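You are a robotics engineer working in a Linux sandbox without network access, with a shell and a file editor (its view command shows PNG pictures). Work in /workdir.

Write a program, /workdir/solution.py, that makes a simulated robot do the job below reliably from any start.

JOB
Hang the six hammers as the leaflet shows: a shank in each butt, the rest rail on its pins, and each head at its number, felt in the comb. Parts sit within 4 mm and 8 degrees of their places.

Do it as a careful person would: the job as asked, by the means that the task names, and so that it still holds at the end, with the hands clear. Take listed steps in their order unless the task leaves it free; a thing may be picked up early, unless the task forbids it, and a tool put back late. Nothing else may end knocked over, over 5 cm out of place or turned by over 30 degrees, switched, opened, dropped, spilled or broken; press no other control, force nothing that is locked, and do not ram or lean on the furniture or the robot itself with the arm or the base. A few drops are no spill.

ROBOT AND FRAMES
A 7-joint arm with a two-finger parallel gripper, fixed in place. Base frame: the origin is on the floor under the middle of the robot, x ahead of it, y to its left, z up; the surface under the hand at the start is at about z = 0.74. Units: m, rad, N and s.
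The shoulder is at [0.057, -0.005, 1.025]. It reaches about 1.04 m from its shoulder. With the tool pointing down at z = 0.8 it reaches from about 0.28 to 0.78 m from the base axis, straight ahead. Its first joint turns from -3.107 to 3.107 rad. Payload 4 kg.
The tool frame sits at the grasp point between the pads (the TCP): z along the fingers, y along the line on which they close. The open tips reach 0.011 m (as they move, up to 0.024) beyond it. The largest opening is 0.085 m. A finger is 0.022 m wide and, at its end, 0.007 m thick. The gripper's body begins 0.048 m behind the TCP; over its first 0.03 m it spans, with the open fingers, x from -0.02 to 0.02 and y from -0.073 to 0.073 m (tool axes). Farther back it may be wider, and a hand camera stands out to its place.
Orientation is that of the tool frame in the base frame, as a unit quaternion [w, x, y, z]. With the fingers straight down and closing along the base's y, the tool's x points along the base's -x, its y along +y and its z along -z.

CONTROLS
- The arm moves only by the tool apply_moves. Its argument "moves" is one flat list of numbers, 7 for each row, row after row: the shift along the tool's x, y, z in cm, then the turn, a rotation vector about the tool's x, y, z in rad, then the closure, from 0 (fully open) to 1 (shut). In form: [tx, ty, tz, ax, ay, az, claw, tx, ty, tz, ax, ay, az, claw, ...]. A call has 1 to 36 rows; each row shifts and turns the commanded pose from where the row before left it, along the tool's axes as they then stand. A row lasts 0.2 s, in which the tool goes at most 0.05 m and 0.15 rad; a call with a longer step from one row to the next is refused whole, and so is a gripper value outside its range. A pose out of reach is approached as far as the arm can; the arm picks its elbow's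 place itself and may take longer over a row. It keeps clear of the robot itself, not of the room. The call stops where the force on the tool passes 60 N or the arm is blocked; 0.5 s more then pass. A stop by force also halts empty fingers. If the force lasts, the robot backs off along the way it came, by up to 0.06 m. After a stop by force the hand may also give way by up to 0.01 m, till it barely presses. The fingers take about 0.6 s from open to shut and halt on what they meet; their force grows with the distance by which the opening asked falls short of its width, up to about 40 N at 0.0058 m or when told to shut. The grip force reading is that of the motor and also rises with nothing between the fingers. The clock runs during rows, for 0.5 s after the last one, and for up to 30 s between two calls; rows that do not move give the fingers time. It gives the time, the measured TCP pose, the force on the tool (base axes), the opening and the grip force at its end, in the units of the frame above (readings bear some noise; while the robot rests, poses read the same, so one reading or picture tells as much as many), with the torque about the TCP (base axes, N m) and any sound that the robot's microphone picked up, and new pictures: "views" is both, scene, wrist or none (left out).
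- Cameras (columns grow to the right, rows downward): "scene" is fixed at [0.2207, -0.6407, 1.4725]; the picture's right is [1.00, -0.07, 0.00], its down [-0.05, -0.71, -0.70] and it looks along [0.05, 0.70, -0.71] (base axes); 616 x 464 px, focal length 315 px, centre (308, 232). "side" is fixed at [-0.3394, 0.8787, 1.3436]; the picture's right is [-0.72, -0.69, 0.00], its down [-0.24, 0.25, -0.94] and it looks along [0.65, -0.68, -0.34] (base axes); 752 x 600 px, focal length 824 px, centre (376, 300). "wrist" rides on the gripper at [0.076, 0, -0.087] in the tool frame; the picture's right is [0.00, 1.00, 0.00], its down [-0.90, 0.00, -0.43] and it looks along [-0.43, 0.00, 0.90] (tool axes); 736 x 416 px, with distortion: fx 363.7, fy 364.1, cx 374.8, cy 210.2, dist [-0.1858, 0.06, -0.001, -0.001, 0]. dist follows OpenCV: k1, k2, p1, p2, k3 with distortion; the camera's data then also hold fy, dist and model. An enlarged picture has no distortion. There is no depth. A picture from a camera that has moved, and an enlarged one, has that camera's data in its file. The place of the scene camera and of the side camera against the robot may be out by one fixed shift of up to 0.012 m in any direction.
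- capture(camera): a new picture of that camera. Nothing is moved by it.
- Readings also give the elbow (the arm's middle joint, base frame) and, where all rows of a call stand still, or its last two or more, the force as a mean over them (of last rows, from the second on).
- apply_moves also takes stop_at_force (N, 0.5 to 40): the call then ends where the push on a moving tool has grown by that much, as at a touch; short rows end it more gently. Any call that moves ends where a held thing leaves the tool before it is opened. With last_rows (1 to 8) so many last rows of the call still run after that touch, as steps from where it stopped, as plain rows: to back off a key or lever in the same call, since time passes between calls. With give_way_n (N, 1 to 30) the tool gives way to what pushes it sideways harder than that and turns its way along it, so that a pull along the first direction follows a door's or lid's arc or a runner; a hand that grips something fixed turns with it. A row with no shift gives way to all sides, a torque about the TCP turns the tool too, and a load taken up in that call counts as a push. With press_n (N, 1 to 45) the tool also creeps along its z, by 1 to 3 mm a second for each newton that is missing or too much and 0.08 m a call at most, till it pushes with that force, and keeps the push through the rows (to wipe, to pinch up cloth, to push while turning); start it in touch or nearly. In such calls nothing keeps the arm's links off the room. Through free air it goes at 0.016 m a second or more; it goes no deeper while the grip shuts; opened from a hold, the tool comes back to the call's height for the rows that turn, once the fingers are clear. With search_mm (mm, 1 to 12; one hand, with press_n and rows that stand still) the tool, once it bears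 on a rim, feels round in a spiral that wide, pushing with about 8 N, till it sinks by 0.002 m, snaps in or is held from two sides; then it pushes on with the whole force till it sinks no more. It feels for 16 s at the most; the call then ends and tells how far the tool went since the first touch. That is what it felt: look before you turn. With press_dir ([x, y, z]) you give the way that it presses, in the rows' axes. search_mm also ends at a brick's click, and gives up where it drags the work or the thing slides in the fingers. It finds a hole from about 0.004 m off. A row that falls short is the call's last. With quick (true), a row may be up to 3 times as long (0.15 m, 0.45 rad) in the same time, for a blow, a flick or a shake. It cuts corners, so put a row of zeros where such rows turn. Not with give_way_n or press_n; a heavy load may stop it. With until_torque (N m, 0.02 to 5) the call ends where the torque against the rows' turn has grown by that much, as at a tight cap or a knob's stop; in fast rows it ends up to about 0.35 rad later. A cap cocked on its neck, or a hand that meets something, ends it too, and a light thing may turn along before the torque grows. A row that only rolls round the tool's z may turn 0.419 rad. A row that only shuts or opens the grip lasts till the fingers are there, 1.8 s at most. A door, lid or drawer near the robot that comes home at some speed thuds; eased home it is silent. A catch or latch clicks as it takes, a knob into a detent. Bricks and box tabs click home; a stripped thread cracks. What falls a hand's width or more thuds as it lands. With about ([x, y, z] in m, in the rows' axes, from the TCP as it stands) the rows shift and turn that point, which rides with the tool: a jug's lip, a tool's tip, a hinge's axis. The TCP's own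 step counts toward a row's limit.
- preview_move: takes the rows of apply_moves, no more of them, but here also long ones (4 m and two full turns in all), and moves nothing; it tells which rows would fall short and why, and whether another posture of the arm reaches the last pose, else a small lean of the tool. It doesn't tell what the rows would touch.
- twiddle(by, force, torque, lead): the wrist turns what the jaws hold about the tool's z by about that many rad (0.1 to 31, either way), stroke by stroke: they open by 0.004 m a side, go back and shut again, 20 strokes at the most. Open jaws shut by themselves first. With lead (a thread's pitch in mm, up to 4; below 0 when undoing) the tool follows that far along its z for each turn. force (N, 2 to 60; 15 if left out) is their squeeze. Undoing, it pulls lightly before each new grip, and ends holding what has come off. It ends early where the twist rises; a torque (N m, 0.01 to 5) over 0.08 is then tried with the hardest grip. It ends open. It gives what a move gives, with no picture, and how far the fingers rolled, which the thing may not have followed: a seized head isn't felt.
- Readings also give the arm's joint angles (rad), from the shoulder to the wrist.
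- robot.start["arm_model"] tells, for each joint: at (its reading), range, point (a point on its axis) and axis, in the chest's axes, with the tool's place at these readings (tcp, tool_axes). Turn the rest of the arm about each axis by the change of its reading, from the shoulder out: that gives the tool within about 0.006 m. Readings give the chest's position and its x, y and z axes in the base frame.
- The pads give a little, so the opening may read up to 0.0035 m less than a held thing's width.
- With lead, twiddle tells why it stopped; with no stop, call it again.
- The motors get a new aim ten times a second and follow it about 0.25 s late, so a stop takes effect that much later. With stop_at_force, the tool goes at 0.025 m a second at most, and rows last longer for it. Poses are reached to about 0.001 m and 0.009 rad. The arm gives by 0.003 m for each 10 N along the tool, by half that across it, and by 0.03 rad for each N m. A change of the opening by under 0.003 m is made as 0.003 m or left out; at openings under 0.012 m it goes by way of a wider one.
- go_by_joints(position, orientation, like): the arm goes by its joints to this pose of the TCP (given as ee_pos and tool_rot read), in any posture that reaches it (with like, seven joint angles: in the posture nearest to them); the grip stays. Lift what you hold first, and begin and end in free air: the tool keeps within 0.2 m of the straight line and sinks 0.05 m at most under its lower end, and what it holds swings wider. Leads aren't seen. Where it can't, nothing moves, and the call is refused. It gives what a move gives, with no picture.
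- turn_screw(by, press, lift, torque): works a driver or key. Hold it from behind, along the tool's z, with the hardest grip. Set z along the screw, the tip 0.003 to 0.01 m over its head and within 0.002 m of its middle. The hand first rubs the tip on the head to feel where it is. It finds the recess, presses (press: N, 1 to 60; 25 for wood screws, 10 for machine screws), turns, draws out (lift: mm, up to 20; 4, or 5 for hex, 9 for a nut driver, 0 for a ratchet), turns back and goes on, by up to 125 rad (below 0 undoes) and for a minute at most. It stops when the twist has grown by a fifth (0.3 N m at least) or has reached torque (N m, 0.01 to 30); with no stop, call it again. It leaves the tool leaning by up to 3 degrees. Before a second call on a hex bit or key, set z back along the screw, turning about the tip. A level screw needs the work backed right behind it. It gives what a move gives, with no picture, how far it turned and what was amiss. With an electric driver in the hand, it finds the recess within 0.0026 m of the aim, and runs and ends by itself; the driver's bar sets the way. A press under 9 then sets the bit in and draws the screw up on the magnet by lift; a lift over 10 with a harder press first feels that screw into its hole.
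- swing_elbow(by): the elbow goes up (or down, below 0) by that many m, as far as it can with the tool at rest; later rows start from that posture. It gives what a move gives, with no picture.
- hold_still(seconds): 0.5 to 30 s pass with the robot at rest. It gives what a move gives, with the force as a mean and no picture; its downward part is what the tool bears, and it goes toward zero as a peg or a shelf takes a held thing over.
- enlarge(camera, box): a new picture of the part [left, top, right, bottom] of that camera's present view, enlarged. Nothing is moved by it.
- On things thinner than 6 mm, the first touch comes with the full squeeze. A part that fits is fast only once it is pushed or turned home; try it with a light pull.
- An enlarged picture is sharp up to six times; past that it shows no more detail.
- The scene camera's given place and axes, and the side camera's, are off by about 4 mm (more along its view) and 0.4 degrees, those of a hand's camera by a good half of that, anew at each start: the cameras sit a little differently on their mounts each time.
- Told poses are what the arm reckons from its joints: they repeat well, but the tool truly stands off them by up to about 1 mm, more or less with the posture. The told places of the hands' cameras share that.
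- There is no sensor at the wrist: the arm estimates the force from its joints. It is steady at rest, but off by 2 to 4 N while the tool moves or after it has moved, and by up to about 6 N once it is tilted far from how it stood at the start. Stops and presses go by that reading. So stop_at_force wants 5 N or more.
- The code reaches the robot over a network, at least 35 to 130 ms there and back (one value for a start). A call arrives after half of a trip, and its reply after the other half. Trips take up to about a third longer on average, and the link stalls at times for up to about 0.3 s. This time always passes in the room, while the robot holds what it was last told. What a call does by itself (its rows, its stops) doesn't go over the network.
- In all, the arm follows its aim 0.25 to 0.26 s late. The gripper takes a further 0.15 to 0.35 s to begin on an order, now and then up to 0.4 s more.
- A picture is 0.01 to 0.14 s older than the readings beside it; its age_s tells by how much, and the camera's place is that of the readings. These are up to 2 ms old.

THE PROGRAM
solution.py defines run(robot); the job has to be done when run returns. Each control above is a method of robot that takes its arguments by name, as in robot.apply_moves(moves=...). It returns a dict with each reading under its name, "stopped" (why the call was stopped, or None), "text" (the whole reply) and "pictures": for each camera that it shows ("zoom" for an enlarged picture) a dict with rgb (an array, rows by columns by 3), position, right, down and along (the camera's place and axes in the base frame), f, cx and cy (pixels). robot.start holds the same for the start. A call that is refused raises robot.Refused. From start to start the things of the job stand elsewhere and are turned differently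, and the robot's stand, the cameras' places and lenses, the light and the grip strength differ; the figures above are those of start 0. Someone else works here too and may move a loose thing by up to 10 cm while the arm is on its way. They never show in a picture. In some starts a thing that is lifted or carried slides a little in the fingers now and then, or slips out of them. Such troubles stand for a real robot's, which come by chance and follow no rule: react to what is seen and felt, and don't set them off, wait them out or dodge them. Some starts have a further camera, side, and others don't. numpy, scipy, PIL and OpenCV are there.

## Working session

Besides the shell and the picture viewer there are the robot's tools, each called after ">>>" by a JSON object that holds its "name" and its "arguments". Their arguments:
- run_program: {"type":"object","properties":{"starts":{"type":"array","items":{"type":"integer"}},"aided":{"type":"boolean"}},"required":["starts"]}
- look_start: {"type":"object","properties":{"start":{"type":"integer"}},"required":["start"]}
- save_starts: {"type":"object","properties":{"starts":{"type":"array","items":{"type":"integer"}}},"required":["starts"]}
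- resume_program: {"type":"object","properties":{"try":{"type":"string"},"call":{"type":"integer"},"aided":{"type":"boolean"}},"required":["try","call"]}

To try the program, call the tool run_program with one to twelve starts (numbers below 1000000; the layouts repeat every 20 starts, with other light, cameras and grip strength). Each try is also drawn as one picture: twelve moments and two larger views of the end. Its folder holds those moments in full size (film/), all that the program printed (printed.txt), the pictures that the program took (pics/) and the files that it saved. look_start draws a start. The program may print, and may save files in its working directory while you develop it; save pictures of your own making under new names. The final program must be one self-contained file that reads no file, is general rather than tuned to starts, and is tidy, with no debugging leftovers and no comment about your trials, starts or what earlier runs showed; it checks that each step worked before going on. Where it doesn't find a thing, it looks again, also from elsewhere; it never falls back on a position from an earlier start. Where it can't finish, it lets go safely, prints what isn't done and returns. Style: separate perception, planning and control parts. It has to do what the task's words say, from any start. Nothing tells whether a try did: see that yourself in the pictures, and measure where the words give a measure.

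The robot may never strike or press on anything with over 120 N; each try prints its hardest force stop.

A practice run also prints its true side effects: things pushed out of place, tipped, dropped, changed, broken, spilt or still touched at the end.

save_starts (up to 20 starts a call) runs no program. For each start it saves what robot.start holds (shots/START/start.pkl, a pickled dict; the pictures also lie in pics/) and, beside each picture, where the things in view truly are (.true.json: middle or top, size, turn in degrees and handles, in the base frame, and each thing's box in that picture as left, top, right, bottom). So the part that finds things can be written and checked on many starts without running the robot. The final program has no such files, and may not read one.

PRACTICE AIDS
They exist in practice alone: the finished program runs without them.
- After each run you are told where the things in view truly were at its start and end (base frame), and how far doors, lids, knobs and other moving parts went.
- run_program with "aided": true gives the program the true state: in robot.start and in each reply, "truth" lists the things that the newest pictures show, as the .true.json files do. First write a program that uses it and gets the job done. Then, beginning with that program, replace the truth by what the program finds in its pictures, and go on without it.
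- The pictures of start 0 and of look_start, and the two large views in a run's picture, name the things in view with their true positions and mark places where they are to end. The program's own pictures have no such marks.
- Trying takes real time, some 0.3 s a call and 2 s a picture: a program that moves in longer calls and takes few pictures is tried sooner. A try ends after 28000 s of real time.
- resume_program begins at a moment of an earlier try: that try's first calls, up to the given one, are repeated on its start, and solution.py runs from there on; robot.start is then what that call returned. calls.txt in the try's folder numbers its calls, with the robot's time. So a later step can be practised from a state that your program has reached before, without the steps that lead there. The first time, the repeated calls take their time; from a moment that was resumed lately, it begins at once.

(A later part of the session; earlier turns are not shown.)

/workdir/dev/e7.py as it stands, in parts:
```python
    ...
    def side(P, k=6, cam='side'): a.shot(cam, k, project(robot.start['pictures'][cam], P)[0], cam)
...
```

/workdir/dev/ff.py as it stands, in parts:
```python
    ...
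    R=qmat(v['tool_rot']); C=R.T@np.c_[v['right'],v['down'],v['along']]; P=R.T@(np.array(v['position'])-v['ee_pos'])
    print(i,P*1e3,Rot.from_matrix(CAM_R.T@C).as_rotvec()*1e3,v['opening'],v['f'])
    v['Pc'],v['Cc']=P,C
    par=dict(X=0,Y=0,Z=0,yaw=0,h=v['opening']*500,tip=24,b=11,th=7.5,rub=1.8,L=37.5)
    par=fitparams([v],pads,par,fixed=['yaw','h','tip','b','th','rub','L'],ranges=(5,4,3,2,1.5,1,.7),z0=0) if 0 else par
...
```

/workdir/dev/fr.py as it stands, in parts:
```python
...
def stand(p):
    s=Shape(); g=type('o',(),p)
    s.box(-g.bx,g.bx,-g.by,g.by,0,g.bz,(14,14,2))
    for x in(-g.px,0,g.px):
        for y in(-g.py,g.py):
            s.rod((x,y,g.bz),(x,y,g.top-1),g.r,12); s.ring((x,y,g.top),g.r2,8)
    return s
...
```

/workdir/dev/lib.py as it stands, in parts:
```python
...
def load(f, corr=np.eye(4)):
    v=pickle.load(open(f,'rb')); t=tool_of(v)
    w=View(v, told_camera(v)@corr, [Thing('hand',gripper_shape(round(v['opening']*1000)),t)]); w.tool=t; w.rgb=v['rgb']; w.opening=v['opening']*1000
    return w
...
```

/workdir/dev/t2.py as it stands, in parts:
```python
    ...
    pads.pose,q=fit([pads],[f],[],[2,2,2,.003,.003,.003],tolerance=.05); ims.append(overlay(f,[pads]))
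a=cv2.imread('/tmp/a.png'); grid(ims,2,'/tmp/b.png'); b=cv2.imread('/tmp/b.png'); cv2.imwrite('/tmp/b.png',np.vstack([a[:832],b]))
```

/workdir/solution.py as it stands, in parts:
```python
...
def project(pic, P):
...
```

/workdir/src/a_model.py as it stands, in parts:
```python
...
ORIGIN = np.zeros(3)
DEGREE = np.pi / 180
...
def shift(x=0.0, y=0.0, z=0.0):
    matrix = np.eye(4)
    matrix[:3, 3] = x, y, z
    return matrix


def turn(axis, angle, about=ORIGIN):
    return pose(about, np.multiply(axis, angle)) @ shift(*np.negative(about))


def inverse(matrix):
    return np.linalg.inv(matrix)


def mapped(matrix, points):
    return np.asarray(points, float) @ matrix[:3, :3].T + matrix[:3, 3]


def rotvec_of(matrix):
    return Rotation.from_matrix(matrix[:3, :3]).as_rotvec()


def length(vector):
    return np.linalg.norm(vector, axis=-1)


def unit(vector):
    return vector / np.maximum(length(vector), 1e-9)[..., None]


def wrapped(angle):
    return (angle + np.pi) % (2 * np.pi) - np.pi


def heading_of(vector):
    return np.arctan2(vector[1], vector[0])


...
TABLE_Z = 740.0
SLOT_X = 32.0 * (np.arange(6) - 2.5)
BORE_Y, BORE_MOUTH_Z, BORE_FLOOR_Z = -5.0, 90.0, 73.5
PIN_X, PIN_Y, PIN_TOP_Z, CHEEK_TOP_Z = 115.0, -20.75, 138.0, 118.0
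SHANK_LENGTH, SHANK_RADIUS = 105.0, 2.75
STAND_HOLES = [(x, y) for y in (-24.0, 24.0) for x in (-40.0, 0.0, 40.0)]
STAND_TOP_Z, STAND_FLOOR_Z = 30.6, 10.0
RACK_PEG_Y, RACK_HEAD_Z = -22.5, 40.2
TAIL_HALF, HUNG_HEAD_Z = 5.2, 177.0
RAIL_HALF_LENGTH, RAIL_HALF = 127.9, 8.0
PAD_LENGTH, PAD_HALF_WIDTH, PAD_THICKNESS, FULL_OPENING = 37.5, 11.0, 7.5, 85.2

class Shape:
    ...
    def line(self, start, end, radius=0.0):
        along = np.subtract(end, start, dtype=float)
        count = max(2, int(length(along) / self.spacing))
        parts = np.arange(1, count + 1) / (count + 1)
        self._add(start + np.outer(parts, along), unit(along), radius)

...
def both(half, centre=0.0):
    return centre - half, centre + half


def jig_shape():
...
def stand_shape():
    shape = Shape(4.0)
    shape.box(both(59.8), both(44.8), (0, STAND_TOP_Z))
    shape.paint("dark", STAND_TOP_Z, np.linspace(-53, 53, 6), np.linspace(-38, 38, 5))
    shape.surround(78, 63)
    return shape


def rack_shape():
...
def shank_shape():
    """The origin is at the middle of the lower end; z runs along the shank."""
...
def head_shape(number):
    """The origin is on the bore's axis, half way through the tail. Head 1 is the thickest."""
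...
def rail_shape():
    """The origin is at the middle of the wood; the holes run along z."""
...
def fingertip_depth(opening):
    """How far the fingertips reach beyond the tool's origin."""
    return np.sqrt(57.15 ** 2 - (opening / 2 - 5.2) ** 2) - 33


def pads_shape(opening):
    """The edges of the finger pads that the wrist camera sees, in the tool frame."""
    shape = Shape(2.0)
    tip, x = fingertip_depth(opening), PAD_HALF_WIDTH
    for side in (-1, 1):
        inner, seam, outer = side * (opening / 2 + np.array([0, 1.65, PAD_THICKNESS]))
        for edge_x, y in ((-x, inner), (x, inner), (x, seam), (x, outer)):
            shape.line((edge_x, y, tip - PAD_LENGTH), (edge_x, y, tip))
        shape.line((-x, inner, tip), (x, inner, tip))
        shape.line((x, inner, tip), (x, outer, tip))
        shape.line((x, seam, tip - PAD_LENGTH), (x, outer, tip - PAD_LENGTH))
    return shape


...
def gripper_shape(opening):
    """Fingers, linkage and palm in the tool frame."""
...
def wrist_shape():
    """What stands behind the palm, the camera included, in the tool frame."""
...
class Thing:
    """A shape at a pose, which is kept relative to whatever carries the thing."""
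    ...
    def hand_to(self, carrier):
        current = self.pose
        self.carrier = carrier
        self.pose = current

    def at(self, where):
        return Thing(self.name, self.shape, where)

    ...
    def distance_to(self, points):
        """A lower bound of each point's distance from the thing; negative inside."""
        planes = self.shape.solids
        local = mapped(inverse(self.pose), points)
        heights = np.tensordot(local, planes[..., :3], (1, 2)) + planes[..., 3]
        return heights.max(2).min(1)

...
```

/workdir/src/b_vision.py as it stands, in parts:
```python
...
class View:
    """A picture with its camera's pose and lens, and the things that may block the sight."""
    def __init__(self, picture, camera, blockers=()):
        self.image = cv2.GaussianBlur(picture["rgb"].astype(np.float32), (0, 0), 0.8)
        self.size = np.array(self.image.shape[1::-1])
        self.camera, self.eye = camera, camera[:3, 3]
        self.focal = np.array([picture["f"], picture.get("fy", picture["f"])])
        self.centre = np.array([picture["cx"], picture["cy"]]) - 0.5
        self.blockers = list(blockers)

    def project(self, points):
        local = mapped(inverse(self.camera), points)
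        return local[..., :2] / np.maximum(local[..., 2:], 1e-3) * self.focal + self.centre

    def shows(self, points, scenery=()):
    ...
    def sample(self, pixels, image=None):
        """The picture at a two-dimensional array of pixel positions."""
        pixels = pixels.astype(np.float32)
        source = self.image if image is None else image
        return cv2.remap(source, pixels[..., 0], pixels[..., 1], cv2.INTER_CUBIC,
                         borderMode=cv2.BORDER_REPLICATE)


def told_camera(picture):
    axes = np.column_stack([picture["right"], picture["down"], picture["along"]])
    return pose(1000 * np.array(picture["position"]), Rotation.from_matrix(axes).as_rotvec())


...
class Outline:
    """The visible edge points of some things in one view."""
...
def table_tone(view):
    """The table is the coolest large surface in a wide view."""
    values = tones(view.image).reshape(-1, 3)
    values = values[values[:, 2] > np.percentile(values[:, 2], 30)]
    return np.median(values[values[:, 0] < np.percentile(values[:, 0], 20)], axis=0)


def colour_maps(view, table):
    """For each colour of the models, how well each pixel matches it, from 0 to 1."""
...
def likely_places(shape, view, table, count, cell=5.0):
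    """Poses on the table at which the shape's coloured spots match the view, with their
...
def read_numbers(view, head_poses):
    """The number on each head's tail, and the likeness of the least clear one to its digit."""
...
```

View /tmp/b.png

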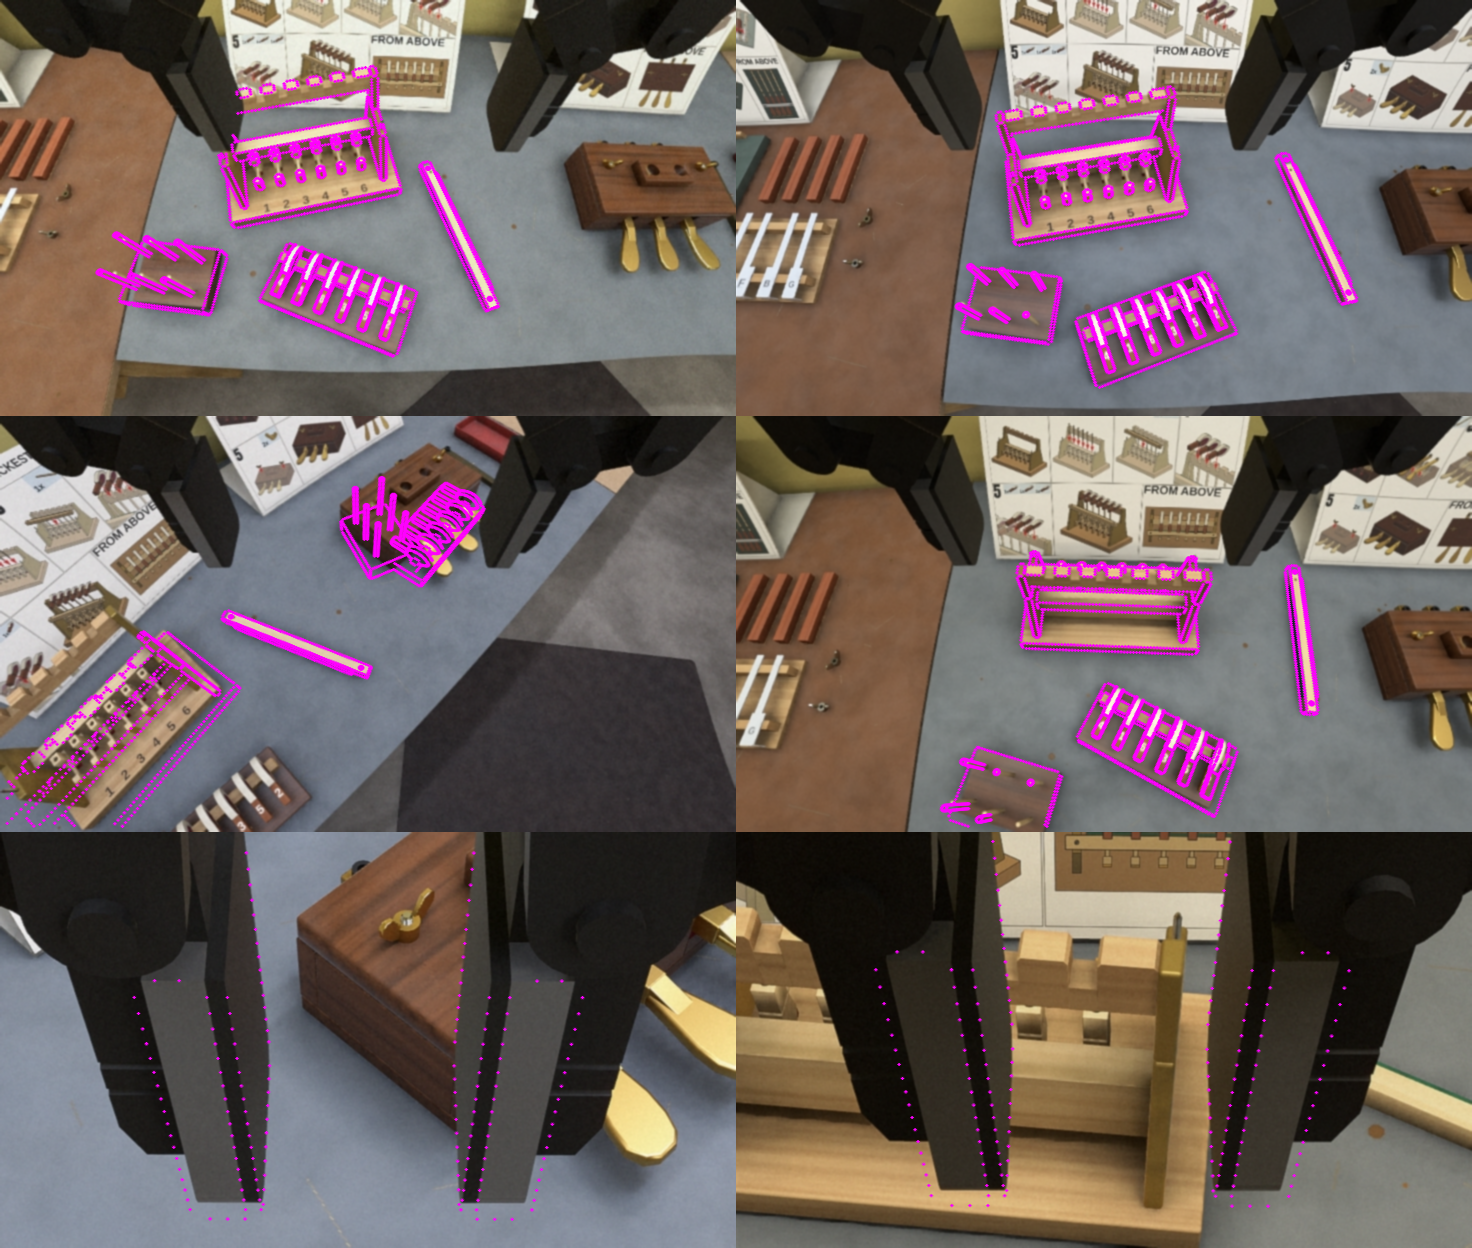

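```bash
cd /workdir; python - <<'E'
p='src/b_vision.py'; s=open(p).read()
s=s.replace('''        return local[..., :2] / np.maximum(local[..., 2:], 1e-3) * self.focal + self.centre
''','''        flat = local[..., :2] / np.maximum(local[..., 2:], 1e-3)
        if self.distortion is not None:
            k1, k2, p1, p2, k3 = self.distortion
            r2 = np.minimum((flat ** 2).sum(-1, keepdims=True), 3.0)
            radial = 1 + r2 * (k1 + r2 * (k2 + r2 * k3)) + 2 * (flat @ (p2, p1))[..., None]
            flat = flat * radial + r2 * (p2, p1)
        return flat * self.focal + self.centre
''').replace('''        self.blockers = list(blockers)
''','''        self.distortion = picture.get("dist")
        self.blockers = list(blockers)
''')
open(p,'w').write(s)
p='dev/ff.py'; s=open(p).read()
s=s.replace("tip=24,b=11,th=7.5,rub=1.8,L=37.5","tip=23,b=11,th=6.4,rub=1.6,L=35").replace("    print(i,P*1e3","    if 0: print(i,P*1e3")
open(p,'w').write(s)
E
python dev/ff.py | grep -v median; python dev/t1.py | grep -v pads | cut -c1-70 | paste - - - - | sed 's/  */ /g'
```

```text
X=0.37?, Y=-1.10, Z=-2.39?, yaw=-0.14?, b=10.93?, th=6.59, rub=1.58, L=34.80?
X=-0.40?, Y=-1.82, Z=-1.22?, yaw=0.03?, b=11.11?, th=6.67, rub=1.61, L=35.03?
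X=-0.08?, Y=0.38, Z=-0.61?, yaw=0.20?, b=11.00?, th=6.61, rub=1.58, L=34.95?
X=-1.69?, Y=-0.24, Z=-0.23?, yaw=-0.11?, b=10.99?, th=6.46?, rub=1.60?, L=35.08?
X=1.22?, Y=-1.14, Z=0.30?, yaw=0.09?, b=10.64?, th=6.51, rub=1.56, L=35.50?
X=0.20?, Y=-0.64, Z=-2.04?, yaw=-0.00?, b=10.79?, th=6.54, rub=1.56, L=35.59?
X=-0.16?, Y=0.50, Z=0.56?, yaw=-0.04?, b=10.98?, th=6.54, rub=1.54, L=35.00?
X=-0.34?, Y=1.67, Z=1.66?, yaw=-0.06?, b=11.21?, th=6.62?, rub=1.62?, L=34.84?
X=-0.74?, Y=1.41, Z=1.59?, yaw=0.01?, b=10.85?, th=6.40?, rub=1.57?, L=34.96?
X=-1.77?, Y=-0.26, Z=-1.79?, yaw=-0.09?, b=10.96?, th=6.89?, rub=1.79?, L=34.11?
{'X': -0.25, 'Y': -0.25, 'Z': -0.42, 'yaw': -0.02, 'h': 10.62, 'tip': 23.0, 'b': 10.97, 'th': 6.56, 'rub': 1.58, 'L': 34.98}
 r jig [0.68 0.44] [0.61 0.28 0.35 0.2 ] [-1. 0. -0.]	 stand [0.61 0.47] [0.63 0.63 0.1 0.1 ] [ -1. -0. -180.]	 rack [0.75 0.28] [0.69 0.41 0.17 0.17] 	 rail [0.82 0.61] [0.56 0.57 0.41 0.23] [ -0. 1. 180.]
 r jig [0.73 0.48] [0.62 0.32 0.33 0.16] [-1. 0. -0.]	 stand [0.81 0.58] [0.68 0.68 0.12 0.12] 	 rack [0.78 0.32] [0.69 0.5 0.02 0.02] 	 rail [0.95 0.63] [0.73 0.61 0.39 0.38] [-2. 2. -0.]
 r jig [0.63 0.36] [0.6 0.3 0.34 0.16] [-1. -1. -0.]	 stand [0.46 0.36] [0.09 0.09 0.27 0.27] [ 569. -366. -109.]	 rack [0.39 0.3 ] [0.58 0.37 0.16 0.14] [-1. 0. -0.]	 rail [0.9 0.57] [0.5 0.58 0.16 0.19] [ 0. -1. 0.]
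 r jig [0.72 0.43] [0.59 0.2 0.13 0.28] [-1. 0. -0.]	 stand [0.66 0.57] [0.73 0.73 0.13 0.13] [ -2. -0. 180.]	 rack [0.75 0.39] [0.71 0.41 0.17 0.15] [-2. 0. -0.]	 rail [0.87 0.61] [0.6 0.55 0.39 0.41] [ -2. 0. -180.]
 r jig [0.64 0.41] [0.53 0.3 0.3 0.17] [ 0. -0. -0.]	 stand [0.69 0.5 ] [0.75 0.75 0.09 0.09] [ 0. -1. 180.]	 rack [0.78 0.32] [0.7 0.45 0.46 0.34] [ 0. -0. -0.]	 rail [0.91 0.6 ] [0.62 0.55 0.37 0.32] [ 1. -0. 179.]
 r jig [0.69 0.43] [0.57 0.23 0.27 0.16] [2. 0. 0.]	 stand [0.56 0.4 ] [0.65 0.65 0.22 0.23] [ 2. 1. -180.]	 rack [0.86 0.3 ] [0.7 0.49 0.49 0.35] [2. 0. 0.]	 rail [0.93 0.61] [0.55 0.68 0.41 0.4 ] [-0. 2. -0.]
 r jig [0.69 0.41] [0.55 0.29 0.32 0.22] [1. 1. 0.]	 stand [0.61 0.49] [0.7 0.7 0.09 0.09] 	 rack [0.87 0.4 ] [0.68 0.52 0.46 0.37] 	 rail [0.95 0.62] [0.51 0.64 0.39 0.37] [ 1. 3. -0.]
 r jig [0.7 0.44] [0.55 0.19 0.24 0.15] [-0. 1. -0.]	 stand [0.64 0.41] [0.66 0.66 0.08 0.08] [ -1. 0. -180.]	 rack [0.83 0.37] [0.7 0.47 0.48 0.34] [0. 1. 0.]	 rail [0.63 0.62] [0.06 0.06 0.08 0.1 ] [ 16. 312. -168.]
 r jig [0.71 0.4 ] [0.59 0.19 0.28 0.12] [-1. 1. 0.]	 stand [0.78 0.51] [0.64 0.64 0.12 0.12] 	 rack [0.82 0.36] [0.68 0.4 0.52 0.32] [-2. 0. -1.]	 rail [0.9 0.63] [0.56 0.62 0.09 0.06] [ -3. 1. 180.]
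 r jig [0.7 0.44] [0.62 0.2 0.24 0.13] [ 1. 0. -0.]	 stand [0.81 0.58] [0.63 0.63 0.13 0.13] 	 rack [0.82 0.35] [0.67 0.41 0.41 0.25] [ 1. -1. -0.]	 rail [0.83 0.64] [0.54 0.71 0.08 0.08] [-1. 3. -0.]
```

```bash
cd /workdir; df -h . | tail -1; python - <<'E'
import pickle,numpy as np
print({tuple(np.round(pickle.load(open(f'shots/{i}/start.pkl','rb'))['chest position'],3)) for i in range(20)})
p='src/a_model.py'; s=open(p).read()
s=s.replace("37.5, 11.0, 7.5, 85.2","35.0, 11.0, 6.56, 85.2").replace("tip, x = fingertip_depth(opening), PAD_HALF_WIDTH","tip, x = fingertip_depth(opening) - 1, PAD_HALF_WIDTH").replace("[0, 1.65, PAD","[0, 1.58, PAD")
open(p,'w').write(s)
E
cat > src/c_bench.py <<'E'

# ---- What is known of the things on the table ----------------------------------------

STANDING_DOUBT = np.array([3, 3, 1.2, 0.004, 0.004, 0.015])
SPOTTED_DOUBT = np.array([7, 7, 1.5, 0.004, 0.004, 0.05])
GOOD_FIT = 0.42


class Bench:
    """The things of the job and their poses, kept up to date from wrist pictures."""

    def __init__(self):
        self.jig = Thing("jig", jig_shape())
        self.stand = Thing("shank stand", stand_shape())
        self.rack = Thing("head rack", rack_shape())
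        self.rail = Thing("rest rail", rail_shape())
        self.shanks = [Thing("shank", shank_shape(), shift(x, y, STAND_FLOOR_Z), self.stand)
                       for x, y in STAND_HOLES]
        self.heads = [Thing("head", head_shape(3), shift(x, RACK_PEG_Y, RACK_HEAD_Z), self.rack)
                      for x in SLOT_X]
        self.everything = [self.jig, self.stand, self.rack, self.rail, *self.shanks, *self.heads]
        self.missing = {self.jig, self.stand, self.rack, self.rail}
        self.table = None

    def scenery(self):
        """The things whose places are known."""
        return [thing for thing in self.everything
                if thing not in self.missing and thing.carrier not in self.missing]

    def loaded(self, thing):
        """A thing together with those of its parts that help to recognise it."""
        if thing is self.jig:
            return [thing]
        return [thing] + [part for part in self.everything if part.carrier is thing]

    def blockers(self, thing):
        return self.scenery() + [part for part in self.everything if part.carrier is thing]

    def track(self, thing, view):
        """Refine the pose of a thing that stands on the table; False if it is not there."""
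        where, share = fit(self.loaded(thing), [view], self.blockers(thing), STANDING_DOUBT)
        if share >= GOOD_FIT:
            thing.pose = where
        return share >= GOOD_FIT

    def spot(self, thing, view):
        """Search a wide view for a thing that stands on the table."""
        if self.table is None:
            self.table = table_tone(view)
        before, fits = thing.pose, [(thing.pose, 0.0)]
        for place, score in likely_places(thing.shape, view, self.table, 3):
            for flip in (0, np.pi):
                if score > 0.45:
                    thing.pose = place @ turn(Z, flip) @ shift(z=RAIL_HALF * (thing is self.rail))
                    fits.append(fit(self.loaded(thing), [view], self.blockers(thing),
                                    SPOTTED_DOUBT))
        where, share = max(fits, key=lambda result: result[1])
        found = share >= GOOD_FIT + 0.05
        thing.pose = where if found else before
        if found:
            self.missing.discard(thing)
        return found

    def measure(self, part, view, doubt, about=ORIGIN):
        """Refine the pose of a part that has a little play; returns the share of fitted edges."""
        where, share = fit([part], [view], self.scenery(), doubt, about, tolerance=0.15)
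        if share >= 0.25:
            part.pose = where
        return share

    def number_heads(self, view):
        """Read the numbers and sort the heads by them; False if they cannot be read."""
        numbers, likeness = read_numbers(view, [head.pose for head in self.heads])
        if likeness < 0.4:
            return False
        for head, number in zip(self.heads, numbers):
            head.name, head.shape = f"head {number}", head_shape(number)
        self.heads.sort(key=lambda head: head.name)
        return True

    def face_rail(self, view):
        """Settle which side of the lying rail bears the green cloth; False if neither shows it."""
        green, scores = colour_maps(view, self.table)["green"], []
        xs, ys = np.meshgrid(np.linspace(-95, 95, 40), np.linspace(7, 15, 9))
        strip = np.dstack([xs, ys, np.full(xs.shape, 5.0)])
        options = [self.rail.pose @ turn(Z, flip) for flip in (0, np.pi)]
        for where in options:
            scores.append(view.sample(view.project(mapped(where, strip)), green).max(0).mean())
        self.rail.pose = options[int(np.argmax(scores))]
        return max(scores) > 0.3 + min(scores) and self.track(self.rail, view)

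E
cat > src/d_plan.py <<'E'

# ======================================================================================
# Planning
# ======================================================================================

SHOULDER = np.array([60.0, 0.0, 1025.0])
UPPER_ARM, FOREARM, WRIST_TO_TOOL = 420.8, 314.4, 309.5
EASY_REACH, FULL_REACH = 708.0, 730.0
SAFE_HEIGHT = 200.0  # over the table, for the lowest point of the hand and what it holds
WRIST = wrist_shape()

# Fingers down, closing along x, with the camera on the -y side.
HAND_DOWN = turn(unit(X - Y), np.pi)

SHANK_GRIP_Z, SHANK_OPENING, HEAD_OPENING, RAIL_OPENING = 93.0, 19.0, 19.0, 36.0
RAIL_GRIP_X = 99.0


def wrist_offset(tool):
    return tool[:3, 3] - WRIST_TO_TOOL * tool[:3, 2] - SHOULDER


def stretch(tool):
    """The distance from shoulder to wrist that a tool pose asks for."""
    return length(wrist_offset(tool))


def wrist_roll(tool):
    """The angle of the last joint at a tool pose, with the elbow up."""
    span, outward = min(stretch(tool), FULL_REACH), unit(wrist_offset(tool))
    along = (UPPER_ARM ** 2 - FOREARM ** 2 + span ** 2) / (2 * span)
    rise = np.sqrt(max(UPPER_ARM ** 2 - along ** 2, 0))
    forearm = (span - along) * outward - rise * unit(Z - outward[2] * outward)
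    return heading_of(forearm @ tool[:3, :3])


def twist_between(start, goal):
    """The part of the turn from one tool pose to another that is a roll about the fingers."""
    _, _, z, w = Rotation.from_matrix(start[:3, :3].T @ goal[:3, :3]).as_quat()
    return wrapped(2 * np.arctan2(z, w))


def feasible_twist(start, goal, last_joint):
    """The roll to the goal, the long way round if the last joint would else meet its stop."""
    twist = twist_between(start, goal)
    expected = last_joint + wrapped(wrist_roll(start) - last_joint) - twist
    expected += wrapped(wrist_roll(goal) - expected)
    slack = 0.3 if stretch(goal) < 640 else 0.04
    return twist + 2 * np.pi * np.sign(expected) * (abs(expected) > np.pi + slack)


def between(start, goal, pivot, step, twist=None):
    """Tool poses from start to goal, on which the pivot (tool frame) moves in a straight line."""
    short = twist_between(start, goal)
    twist = short if twist is None else twist
    swing = rotvec_of(inverse(start) @ goal @ turn(Z, -short))
    first, last = mapped(start, pivot), mapped(goal, pivot)
    angle = np.hypot(length(swing), twist)
    count = int(max((length(last - first) + angle * length(pivot)) / step, angle / 0.14)) + 1
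    poses = []
    for part in np.arange(1, count + 1) / count:
        turned = start @ pose(rotvec=part * swing) @ turn(Z, part * twist)
        poses.append(shift(*(first + part * (last - first) - mapped(turned, pivot))) @ turned)
    return poses


def leaned(tool, about, axis=None):
    """The tool pose, leant toward the robot about a point as little as brings it in reach."""
    axis = unit(np.cross(Z, about - SHOULDER)) if axis is None else axis
    options = [turn(axis, angle * DEGREE, about) @ tool
               for angle in sorted(range(-40, 41), key=abs)]
    return min(options, key=lambda option: max(stretch(option), EASY_REACH + 8))


def raised(tool, outline):
    """The tool pose at which the outline (points in the tool frame) is at a safe height."""
    points = mapped(tool, outline)
    lift = shift(z=max(0.0, TABLE_Z + SAFE_HEIGHT - points[:, 2].min()))
    return leaned(lift @ tool, mapped(lift, points[points[:, 2].argmin()]))


def clearance(tool, opening, scenery):
    """The least distance of the hand from the table and from the scenery."""
    hand = [Thing("gripper", gripper_shape(round(opening)), tool), Thing("wrist", WRIST, tool)]
    points = np.vstack([part.points() for part in hand])
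    low, high = points.min(0) - 15, points.max(0) + 15
    gaps = [points[:, 2].min() - TABLE_Z]
    for thing in scenery:
        near = thing.points()
        near = near[((near > low) & (near < high)).all(1)]
        if len(near):
            gaps.append(thing.distance_to(points[points[:, 2] < near[:, 2].max() + 15]).min(initial=15))
            gaps += [part.distance_to(near).min() for part in hand]
    return min(gaps)


def pinch(point, pitch, depth):
    """A grip from above that puts the tool's axis, depth along it, at the point.

    With a positive pitch the hand leans to the camera's side.
    """
    return shift(*point) @ turn(X, pitch) @ HAND_DOWN @ shift(z=-depth)


def shank_grip(pitch):
    return pinch((0, 0, SHANK_GRIP_Z), pitch, 12.0)


def head_grip(pitch):
    return pinch((0, 2, 0), pitch, 16.0)


def rail_grip(end, pitch):
    """A grip between the rail's hole and the outer shank, with the camera beyond that end."""
    tip = (end * RAIL_GRIP_X, 1.9, 3 - RAIL_HALF + PAD_HALF_WIDTH * np.sin(abs(pitch)))
    return shift(*tip) @ turn(Z, end * np.pi / 2) @ pinch(ORIGIN, pitch, fingertip_depth(20))


def strain_of(tools):
    """The cost of the longest reach among some tool poses."""
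    longest = max(stretch(tool) for tool in tools)
    return np.inf if longest > FULL_REACH else 0.5 * max(0.0, longest - EASY_REACH)


def cheapest(options, cost, acceptable):
    """The option of least finite cost among the acceptable ones, or None."""
    ranked = sorted((cost(option), index) for index, option in enumerate(options))
    return next((options[index] for price, index in ranked
                 if np.isfinite(price) and acceptable(options[index])), None)


def upright_grip(grip_at, places, opening, scenery):
    """The least pitched grip with which the hand reaches all of a part's places and fits there."""
    def cost(pitch):
        return abs(pitch) + strain_of([place @ grip_at(pitch * DEGREE) for place in places])

    def acceptable(pitch):
        return all(clearance(place @ grip_at(pitch * DEGREE), opening, scenery) > 1
                   for place in places)

    pitch = cheapest(range(-30, 46, 2), cost, acceptable)
    return None if pitch is None else grip_at(pitch * DEGREE)


def plan_rail(lying, seat, scenery):
    """The grip for the rail, and the pose on the pins at which to let go of it, or None."""
    def poses(option):
        end, pitch, roll = option
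        return rail_grip(end, pitch * DEGREE), seat @ shift(z=7) @ turn(X, roll * DEGREE)

    def cost(option):
        grip, release = poses(option)
        tools = [shift(z=25) @ lying @ grip, shift(z=16) @ release @ grip]
        nearness = length(mapped(seat, grip[:3, 3])[:2]) / 50
        return abs(option[1] - 15) / 5 + 2 * abs(option[2]) + nearness + strain_of(tools)

    def acceptable(option):
        grip, release = poses(option)
        return (clearance(lying @ grip, RAIL_OPENING, scenery) > 2
                and clearance(release @ grip, 27, scenery) > 1)

    options = list(itertools.product((-1, 1), range(0, 41, 5), range(-8, 9, 2)))
    option = cheapest(options, cost, acceptable)
    return None if option is None else poses(option)


def viewpoint(target, distance, mount, heading):
    """A tool pose from which the camera sees the target, clear of the fingers."""
    tool = turn(Z, heading - np.pi / 2) @ HAND_DOWN
    sight = tool[:3, :3] @ unit(Z - 0.3 * X)
    tool = shift(*(target - distance * sight - mapped(tool, mount[:3, 3]))) @ tool
    return leaned(tool, target)

E
cat > src/e_control.py <<'E'

# ======================================================================================
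# Control
# ======================================================================================

FAST, BRISK, SLOW, CREEP = 45.0, 20.0, 5.0, 2.0  # mm in each row of 0.2 s
TOUCH = 12.0  # N


class Setback(Exception):
    """A step did not work out; it may be tried again."""


class Dropped(Setback):
    """The held part has left the fingers."""


class Arm:
    """Moves the hand, works the gripper and takes wrist pictures."""

    def __init__(self, robot):
        self.robot = robot
        self.hand = Thing("hand", None)
        self.held, self.claw = None, 0.0
        self._note(robot.start)
        self.lens = robot.start["pictures"]["wrist"]
        self.mount = inverse(self.pose) @ told_camera(self.lens)

    @property
    def pose(self):
        return self.hand.pose

    def _note(self, reply):
        w, x, y, z = reply["tool_rot"]
        self.hand.pose = pose(1000 * np.array(reply["ee_pos"]),
                              Rotation.from_quat([x, y, z, w]).as_rotvec())
        self.opening = float(np.clip(1000 * reply["opening"], 0, FULL_OPENING))
        self.hand.shape = gripper_shape(round(self.opening))
        self.joints = reply["joint angles"]
        self.force = np.array(reply["ft_force"])

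    def _send(self, rows, **options):
        """Run the rows; False if the robot cut them short."""
        for first in range(0, len(rows), 36):
            moves = [float(value) for row in rows[first:first + 36] for value in (*row, self.claw)]
            reply = self.robot.apply_moves(moves=moves, views="none", **options)
            self._note(reply)
            if self.held is not None and self.opening < 2.5:
                raise Dropped(f"the {self.held.name} slipped out of the fingers")
            if reply["stopped"]:
                return False
        return True

    def follow(self, poses, guard=None):
        """Pass through closely spaced poses; with guard (N), only until something is touched."""
        steps = [inverse(a) @ b for a, b in zip([self.pose, *poses], poses)]
        rows = [(*step[:3, 3] / 10, *rotvec_of(step)) for step in steps] + [(0,) * 6]
        return self._send(rows, **({} if guard is None else {"stop_at_force": guard}))

    def move(self, goal, step=BRISK, guard=None, pivot=ORIGIN):
        return self.follow(between(self.pose, goal, pivot, step), guard)

    def nudge(self, offset, step=SLOW, guard=None):
        return self.move(shift(*offset) @ self.pose, step, guard)

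    def settle(self, goal, step=SLOW, guard=None, tolerance=0.45):
        """Move to a near goal and work off the error that the joints leave."""
        free = self.move(goal, step, guard)
        for _ in range(4):
            error = goal[:3, 3] - self.pose[:3, 3]
            if not free or max(length(error[:2]), abs(error[2]) / 2) < tolerance:
                break
            free = self.nudge(0.8 * error, SLOW, guard)
        return free

    def outline(self):
        """The lowest points of the hand and of what it holds, in the tool frame."""
        points = self.hand.shape.edges[:, :3]
        if self.held is None:
            return points
        return np.vstack([points, mapped(self.held.local, self.held.shape.edges[:, :3])])

    def travel(self, goal):
        """Go to a pose in free air by way of the safe height."""
        outline = self.outline()
        pivot = ORIGIN if self.held is None else self.held.local[:3, 3]
        up, over = raised(self.pose, outline), raised(goal, outline)
        twist = feasible_twist(self.pose, goal, self.joints[6])
        twist += wrapped(twist_between(up, over) - twist)
        path = between(self.pose, up, pivot, FAST) + between(up, over, pivot, FAST, twist)
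        if not self.follow(path + between(over, goal, pivot, FAST)):
            raise Setback("the arm was stopped on its way")
        error = inverse(self.pose) @ goal
        if length(error[:3, 3]) > 3 or length(rotvec_of(error)) > 0.02:
            self.move(goal)

    def open(self, width):
        self.held, self.claw = None, 1 - width / FULL_OPENING
        self._send([(0,) * 6] * 2)

    def close(self):
        self.claw = 1.0
        self._send([(0,) * 6] * 2)

    def look(self, points=None, margin=40):
        """A wrist picture: the whole of it, or enlarged to frame the points."""
        camera = self.pose @ self.mount
        if points is None:
            picture = self.robot.capture(camera="wrist")["pictures"]["wrist"]
        else:
            whole = View(self.lens, camera)
            pixels = whole.project(points).clip(0, whole.size)
            low, high = pixels.min(0) - margin, pixels.max(0) + margin
            half = whole.size / 2 * np.clip(((high - low) / whole.size).max(), 0.25, 1)
            centre = ((low + high) / 2).clip(half, whole.size - half)
            box = [float(value) for value in (*(centre - half), *(centre + half))]
            picture = self.robot.enlarge(camera="wrist", box=box)["pictures"]["zoom"]
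        return View(picture, camera, [self.hand])

    def calibrate(self):
        """Find how the camera truly sits against the fingers."""
        pads = Thing("pads", pads_shape(self.opening), self.pose)
        view = self.look(pads.points(), margin=12)
        view.blockers = []
        seen, share = fit([pads], [view], [], (1.8, 1.8, 1.8, 0.002, 0.002, 0.002), tolerance=0.08)
        if share > 0.5:
            self.mount = inverse(seen) @ view.camera
        return share > 0.5

E
cat > src/f_job.py <<'E'

# ======================================================================================
# The job
# ======================================================================================

class Job:
    """The steps of the leaflet, each checked before the next."""

    def __init__(self, robot):
        self.arm, self.bench = Arm(robot), Bench()
        self.hung_shanks = {}

    # ---- Looking ---------------------------------------------------------------------

    def look_from_above(self, target, distance, heading=None):
        if heading is None:
            heading = heading_of(target) + 0.3 * np.sign(self.arm.joints[6])
        self.arm.travel(viewpoint(target, distance, self.arm.mount, heading))
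        return self.arm.look()

    def find(self, things):
        """Look over the table until all of the things are found."""
        bench = self.bench
        known = [thing.pose[:3, 3] for thing in things if thing not in bench.missing]
        bench.missing.update(things)
        sweep = [mapped(turn(Z, bearing * DEGREE), (radius, 0, TABLE_Z))
                 for radius in (570, 440, 700) for bearing in (3, 40, -35, 75, -70)]
        for target in known + sweep:
            view = self.look_from_above(target, 550, heading_of(target))
            for thing in things:
                if thing in bench.missing:
                    bench.spot(thing, view)
            if not bench.missing.intersection(things):
                return
        lost = ", ".join(thing.name for thing in things if thing in bench.missing)
        raise Setback(f"cannot find the {lost}")

    def come_to(self, holder, station, focus=None):
        """Go to station(), a tool pose by the holder, and see that the holder is still there."""
        for _ in range(3):
            self.arm.travel(station())
            view = self.arm.look(None if focus is None else focus())
            if self.bench.track(holder, view):
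                return view
            self.find([holder])
        raise Setback(f"cannot make out the {holder.name}")

    def survey(self):
        arm, bench = self.arm, self.bench
        arm.open(40)
        arm.calibrate()
        self.find([bench.jig, bench.stand, bench.rack, bench.rail])

    # ---- Handling --------------------------------------------------------------------

    def seize(self, part, grip, width):
        """Go down over a part, shut the fingers and check that they hold it."""
        arm = self.arm
        goal = part.pose @ grip
        above = shift(z=arm.pose[2, 3] - goal[2, 3]) @ goal
        if not (arm.settle(above, tolerance=0.8) and arm.move(goal, SLOW, TOUCH)):
            arm.move(above)
            raise Setback(f"something is in the way of the {part.name}")
        arm.settle(goal, guard=TOUCH, tolerance=0.8)
        before = arm.opening
        arm.close()
        if abs(arm.opening - width) > 2.2:
            arm.open(before)
            arm.move(above)
            raise Setback(f"the fingers missed the {part.name}")
        part.hand_to(arm.hand)
        part.local = squared_in_fingers(part.local, inverse(grip))
        arm.held = part

    def check_hold(self, view, about, doubt):
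        """Measure how the held part sits in the fingers."""
        part, scenery = self.arm.held, self.bench.scenery()
        doubt = np.asarray(doubt)
        steady = fit([part], [view], scenery, doubt[0], about, tolerance=0.15)
        slid = fit([part], [view], scenery, doubt[1], about, tolerance=0.15)
        where, share = slid if slid[1] > steady[1] + 0.08 else steady
        part.pose = where
        return share

    def goal_for(self, place):
        """The tool pose that puts the held part at a place."""
        return place @ inverse(self.arm.held.local)

    def align(self, place, keys, measure, tolerance):
        """Steer the held part to place() by pictures, till its key points are there."""
        arm = self.arm
        for attempt in range(6):
            measure()
            error = mapped(place(), keys) - mapped(arm.held.pose, keys)
            if length(error[:, :2]).max() < tolerance * (1 + attempt / 8):
                return
            arm.settle(self.goal_for(place()), guard=TOUCH)

    def let_go(self, carrier, width, rise):
        part = self.arm.held
        part.hand_to(carrier)
        self.arm.open(width)
        self.arm.nudge(rise * Z, SLOW, TOUCH)

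    # ---- Shanks ----------------------------------------------------------------------

    def hang_shank(self, slot):
        arm, bench = self.arm, self.bench
        shank = next(part for part in bench.shanks if part.carrier is bench.stand)

        def seat(lift=0.0):
            return bench.jig.pose @ shift(SLOT_X[slot], BORE_Y, BORE_FLOOR_Z + lift)

        grip = upright_grip(shank_grip, [seat(), seat(22)], 16,
                            [thing for thing in bench.scenery() if thing is not shank])
        if grip is None:
            raise Setback("the jig is out of reach")

        def station():
            bearing = heading_of(shank.pose[:3, 3] - SHOULDER) - heading_of(seat()[:3, 3] - SHOULDER)
            facing = heading_of(seat()[:3, 0]) + bearing
            shank.pose = shank.pose @ turn(Z, facing - heading_of(shank.pose[:3, 0]))
            return shift(z=48) @ shank.pose @ grip

        arm.open(SHANK_OPENING)
        view = self.come_to(bench.stand, station, bench.stand.points)
        bench.measure(shank, view, (0.3, 0.3, 0.3, 0.02, 0.02, 1e-4), (0, 0, 12))
        self.seize(shank, grip, 2 * SHANK_RADIUS)
        arm.nudge(28 * Z, SLOW, TOUCH)

        self.come_to(bench.jig, lambda: raised(self.goal_for(seat()), arm.outline()))

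        def measure():
            view = arm.look(shank.points())
            bench.track(bench.jig, view)
            self.check_hold(view, (0, 0, SHANK_GRIP_Z),
                            [(0.3, 0.5, 0.5, 0.012, 0.006, 1e-4), (0.3, 1.5, 4, 0.05, 0.01, 1e-4)])

        mouth = BORE_MOUTH_Z - BORE_FLOOR_Z
        arm.move(self.goal_for(seat(mouth + 12)), pivot=shank.local[:3, 3])
        measure()
        arm.settle(self.goal_for(seat(mouth + 3)), guard=TOUCH)
        for _ in range(4):
            self.align(lambda: seat(mouth + 3), [ORIGIN], measure, 0.6)
            arm.nudge(-(mouth + 7) * Z, CREEP, TOUCH)
            if (inverse(seat()) @ shank.pose)[2, 3] < 5:
                break
            arm.nudge(6 * Z)
        else:
            raise Setback("the shank does not go into its butt")
        self.let_go(bench.jig, 16, 34)
        shank.pose = seat()
        view = arm.look(shank.points())
        bench.track(bench.jig, view)
        bench.measure(shank, view, (0.2, 0.2, 1.5, 0.012, 0.012, 1e-4), (0, 0, 8))
        self.hung_shanks[slot] = shank

    # ---- Rail ------------------------------------------------------------------------

    def hang_rail(self):
        arm, bench = self.arm, self.bench
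        rail = bench.rail

        def seat():
            return bench.jig.pose @ shift(0, PIN_Y, CHEEK_TOP_Z + RAIL_HALF)

        arm.open(RAIL_OPENING)
        for _ in range(3):
            if bench.face_rail(self.look_from_above(rail.pose[:3, 3], 330)):
                break
            self.find([rail])
        plan = plan_rail(rail.pose, seat(), [t for t in bench.scenery() if t is not rail])
        if plan is None:
            raise Setback("the rail is out of reach")
        grip, release = plan[0], inverse(seat()) @ plan[1]
        self.come_to(rail, lambda: shift(z=25) @ rail.pose @ grip)
        self.seize(rail, grip, 19.7)
        arm.nudge(20 * Z)

        def place(lift, standoff=0.0):
            return seat() @ shift(0, -standoff, lift) @ release

        aside = np.r_[500 * unit(seat()[:2, 3]), TABLE_Z + SAFE_HEIGHT + 25]
        for facing in (rail.pose, place(0)):
            arm.travel(self.goal_for(pose(aside, rotvec_of(facing))))

        def station():
            high = place(76, 7)
            return leaned(self.goal_for(high), high[:3, 3], high[:3, 0])

        def measure(view=None):
            view = view or arm.look()
            bench.track(bench.jig, view)
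            self.check_hold(view, mapped(grip, (0, 0, 18)),
                            [(0.6, 0.3, 0.5, 0.008, 0.006, 0.005), (2, 0.4, 2, 0.015, 0.04, 0.01)])

        measure(self.come_to(bench.jig, station))
        arm.move(self.goal_for(place(19, 6)), SLOW, TOUCH, rail.local[:3, 3])
        measure()
        arm.settle(self.goal_for(place(16)), guard=TOUCH)
        holes = [(x, 0, -RAIL_HALF) for x in both(PIN_X)]
        self.align(lambda: place(16), holes, measure, 0.8)
        arm.nudge(-16 * Z, CREEP, TOUCH)
        measure()
        self.let_go(bench.jig, 27, 30)
        rail.pose = seat()
        view = arm.look()
        bench.track(bench.jig, view)
        bench.measure(rail, view, (0.5, 0.5, 3, 0.01, 0.02, 0.003))

    # ---- Heads -----------------------------------------------------------------------

    def read_heads(self):
        arm, bench = self.arm, self.bench
        rack = bench.rack
        for distance in (240, 300, 200):
            view = self.come_to(rack, lambda: viewpoint(mapped(rack.pose, (0, -5, 40)), distance,
                                                        arm.mount, heading_of(rack.pose[:3, 1])),
                                rack.points)
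            if bench.number_heads(view):
                return
        raise Setback("cannot read the heads' numbers")

    def hang_head(self, slot):
        arm, bench = self.arm, self.bench
        head, shank = bench.heads[slot], self.hung_shanks[slot]

        def seat(lift=0.0, back=0.0):
            x, y, _ = mapped(shank.local, (0, 0, SHANK_LENGTH))
            return bench.jig.pose @ shift(x, y + back, HUNG_HEAD_Z + lift)

        grip = upright_grip(head_grip, [head.pose, seat(), seat(12)], 18,
                            [thing for thing in bench.scenery() if thing is not head])
        if grip is None:
            raise Setback("the jig is out of reach")
        arm.open(HEAD_OPENING)
        view = self.come_to(bench.rack, lambda: shift(z=32) @ head.pose @ grip,
                            lambda: mapped(head.pose, [(-60, -30, -20), (60, 50, 10)]))
        bench.measure(head, view, (0.4, 0.4, 0.3, 0.015, 0.015, 0.03))
        self.seize(head, grip, 2 * TAIL_HALF)
        arm.nudge(22 * Z, SLOW, TOUCH)

        def measure(view=None):
            view = view or arm.look(np.vstack([head.points(), shank.points()]))
            bench.track(bench.jig, view)
            self.check_hold(view, ORIGIN,
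                            [(0.3, 0.4, 0.4, 0.01, 0.01, 0.01), (0.3, 2, 2.5, 0.07, 0.015, 0.015)])
            return view

        back = max(0.0, 2 - 35 * grip[1, 2])
        self.come_to(bench.jig, lambda: leaned(self.goal_for(seat(40, back)), seat(40)[:3, 3]))
        entry = BORE_FLOOR_Z + SHANK_LENGTH + TAIL_HALF - HUNG_HEAD_Z
        for _ in range(4):
            arm.move(self.goal_for(seat(entry + 26, back)))
            view = measure()
            shank.local = shift(SLOT_X[slot], BORE_Y, BORE_FLOOR_Z)
            bench.measure(shank, view, (0.15, 0.15, 0.2, 0.012, 0.012, 1e-4), (0, 0, 8))
            arm.move(self.goal_for(seat(entry + 6)), SLOW, TOUCH)
            arm.settle(self.goal_for(seat(entry + 2)), guard=TOUCH, tolerance=0.35)
            self.align(lambda: seat(entry + 2), [(0, 0, -TAIL_HALF)], measure, 0.5)
            arm.nudge(-(entry + 5.5) * Z, CREEP, TOUCH)
            if (inverse(seat()) @ head.pose)[2, 3] < 2.5:
                break
        else:
            raise Setback(f"{head.name} does not go onto its shank")
        self.let_go(bench.jig, 18, 30)
        head.pose = seat()
        view = arm.look(np.vstack([head.points(), shank.points()]))
        bench.track(bench.jig, view)
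        bench.measure(head, view, (1, 1, 1.5, 0.03, 0.02, 0.03))

    def work(self):
        self.survey()
        for slot in range(6):
            self.hang_shank(slot)
        self.hang_rail()
        self.read_heads()
        for slot in range(6):
            self.hang_head(slot)
        self.look_from_above(self.bench.jig.pose[:3, 3], 450)


def squared_in_fingers(seen, planned):
    """A part's pose in the tool frame once the shut pads have centred and squared it."""
    error = seen @ inverse(planned)
    x, _, z = error[:3, 3]
    return pose((x, 0, z), Y * rotvec_of(error)[1]) @ planned


def run(robot):
    Job(robot).work()
E
cat > src/z_debug.py <<'E'

# ---------------- development only
import pickle, traceback, os
np.set_printoptions(precision=1, suppress=True, linewidth=200)
class D: log=open('log.txt','w'); n=0; view=None; fits=[]; job=None; t=0; calls=0
def L(*a): print(*a,file=D.log,flush=True)
def flush():
    if D.view is None: return
    v=D.view; im=np.ascontiguousarray(v.rgb[...,::-1])
    for k,px in enumerate(D.fits):
        for u in px: cv2.circle(im,tuple(int(round(c*16)) for c in u),14,[(255,0,255),(0,255,0),(255,255,0),(0,0,255)][k%4],-1,cv2.LINE_AA,4)
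    cv2.imwrite('o%03d.jpg'%D.n,im[::-1,::-1],[1,88]); D.view=None; D.fits=[]
_look=Arm.look; _vi=View.__init__
def vi(s,p,*a,**k): _vi(s,p,*a,**k); s.rgb=p['rgb']; s.pic=p
View.__init__=vi
def look(s,*a,**k):
    flush(); v=_look(s,*a,**k); D.n+=1; D.view=v; b=D.job.bench
    L('PIC',D.n,'f=%d'%v.focal[0],'t=%.0f'%D.t,'call',D.calls)
    pic=dict(v.pic); pic['rgb']=cv2.imencode('.png',v.rgb)[1]
    pickle.dump(dict(pic=pic,camera=v.camera,tool=s.pose,opening=s.opening,table=b.table,things=[(t.name,t.pose,t.carrier.name if t.carrier else None,t in b.missing) for t in b.everything]),open('v%03d.pkl'%D.n,'wb'))
    return v
Arm.look=look
_fit=fit
def fit(things,views,scenery,doubt,about=ORIGIN,**k):
    w,q=_fit(things,views,scenery,doubt,about,**k); t=things[0]; d=shift(*np.negative(about))@inverse(t.pose)@w@shift(*about)
    L('   fit %-6s q=%.2f'%(t.name[-6:],q),d[:3,3],np.degrees(rotvec_of(d)))
    if q>.25 and views[-1] is D.view: D.fits.append(Outline([x.at(w@inverse(t.pose)@x.pose) for x in things],views[-1],[x for x in scenery if x not in things]).pixels)
    return w,q
def traced(cls,name):
    f=getattr(cls,name)
    def g(s,*a,**k):
        L('==',name,*[x if isinstance(x,(int,float,str)) else getattr(x,'name','') for x in a])
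        try: return f(s,*a,**k)
        except Setback as e:
            if not hasattr(e,'told'): e.told=1; L('!! SETBACK',e); print('t=%.0f pic %d call %d setback: %s'%(D.t,D.n,D.calls,e))
            raise
    setattr(cls,name,g)
for _n in list(vars(Job)):
    if _n.startswith(('hang','find','seize','let_go','read','recover','pick','put')): traced(Job,_n)
_ji=Job.__init__
def ji(s,r): D.job=s; _ji(s,r)
Job.__init__=ji
class Spy:
    def __init__(s,r): s.r=r; s.start=r.start; s.Refused=r.Refused
    def __getattr__(s,n):
        f=getattr(s.r,n)
        def g(**k):
            out=f(**k); D.calls+=1; D.t=out.get('time_s',D.t)
            if 'ee_pos' in out and n!='capture':
                a=D.job.arm; q=out['tool_rot']; p=pose(1000*np.array(out['ee_pos']),Rotation.from_quat([*q[1:],q[0]]).as_rotvec()); ex=''
                if a.held is not None:
                    h=inverse(D.job.bench.jig.pose)@p@a.held.local; ex='held@jig %s %s'%(h[:3,3],np.degrees(rotvec_of(h)))
                snd={x:y for x,y in out.items() if 'sound' in x and y}
                L('  mv',len(k.get('moves',()))//7,'g' if 'stop_at_force' in k else ' ',p[:3,3],'F',np.array(out['ft_force']),'op %.1f'%(out['opening']*1e3),'S%.0f q7 %.2f'%(stretch(p),out['joint angles'][6]),ex,(out['stopped'] or '')[:90],snd or '')
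            return out
        return g
_run=run
def run(robot):
    try: _run(Spy(robot))
    except Exception: print(traceback.format_exc()[-500:]); L(traceback.format_exc())
    flush(); print('end t=%.0f pics %d calls %d'%(D.t,D.n,D.calls))
E
cat > dev/build.sh <<'E'
#!/bin/bash
cd /workdir
if [ "$1" = final ]; then cat src/[a-y]_*.py > solution.py; else cat src/[a-z]_*.py > solution.py; fi
python -m py_compile solution.py && wc -l solution.py
E
cat > dev/om.py <<'E'
import sys,cv2,numpy as np,glob
# om.py run cols scale n n n
run=sorted(glob.glob('/workdir/runs/'+sys.argv[1]))[-1]; cols=int(sys.argv[2]); sc=float(sys.argv[3]); ims=[]
for n in sys.argv[4:]:
    im=cv2.resize(cv2.imread('%s/o%03d.jpg'%(run,int(n))),None,fx=sc,fy=sc,interpolation=cv2.INTER_AREA); cv2.putText(im,n,(3,16),0,.6,(0,255,255),2); ims.append(im)
while len(ims)%cols: ims.append(ims[0]*0)
cv2.imwrite('/tmp/a.png',np.vstack([np.hstack(ims[i:i+cols]) for i in range(0,len(ims),cols)]))
E
chmod +x dev/build.sh; dev/build.sh
```

```text
/dev/vda        252G  1.9G   80G   3% /
{(np.float64(-0.0), np.float64(0.0), np.float64(1.025))}
1346 solution.py
```

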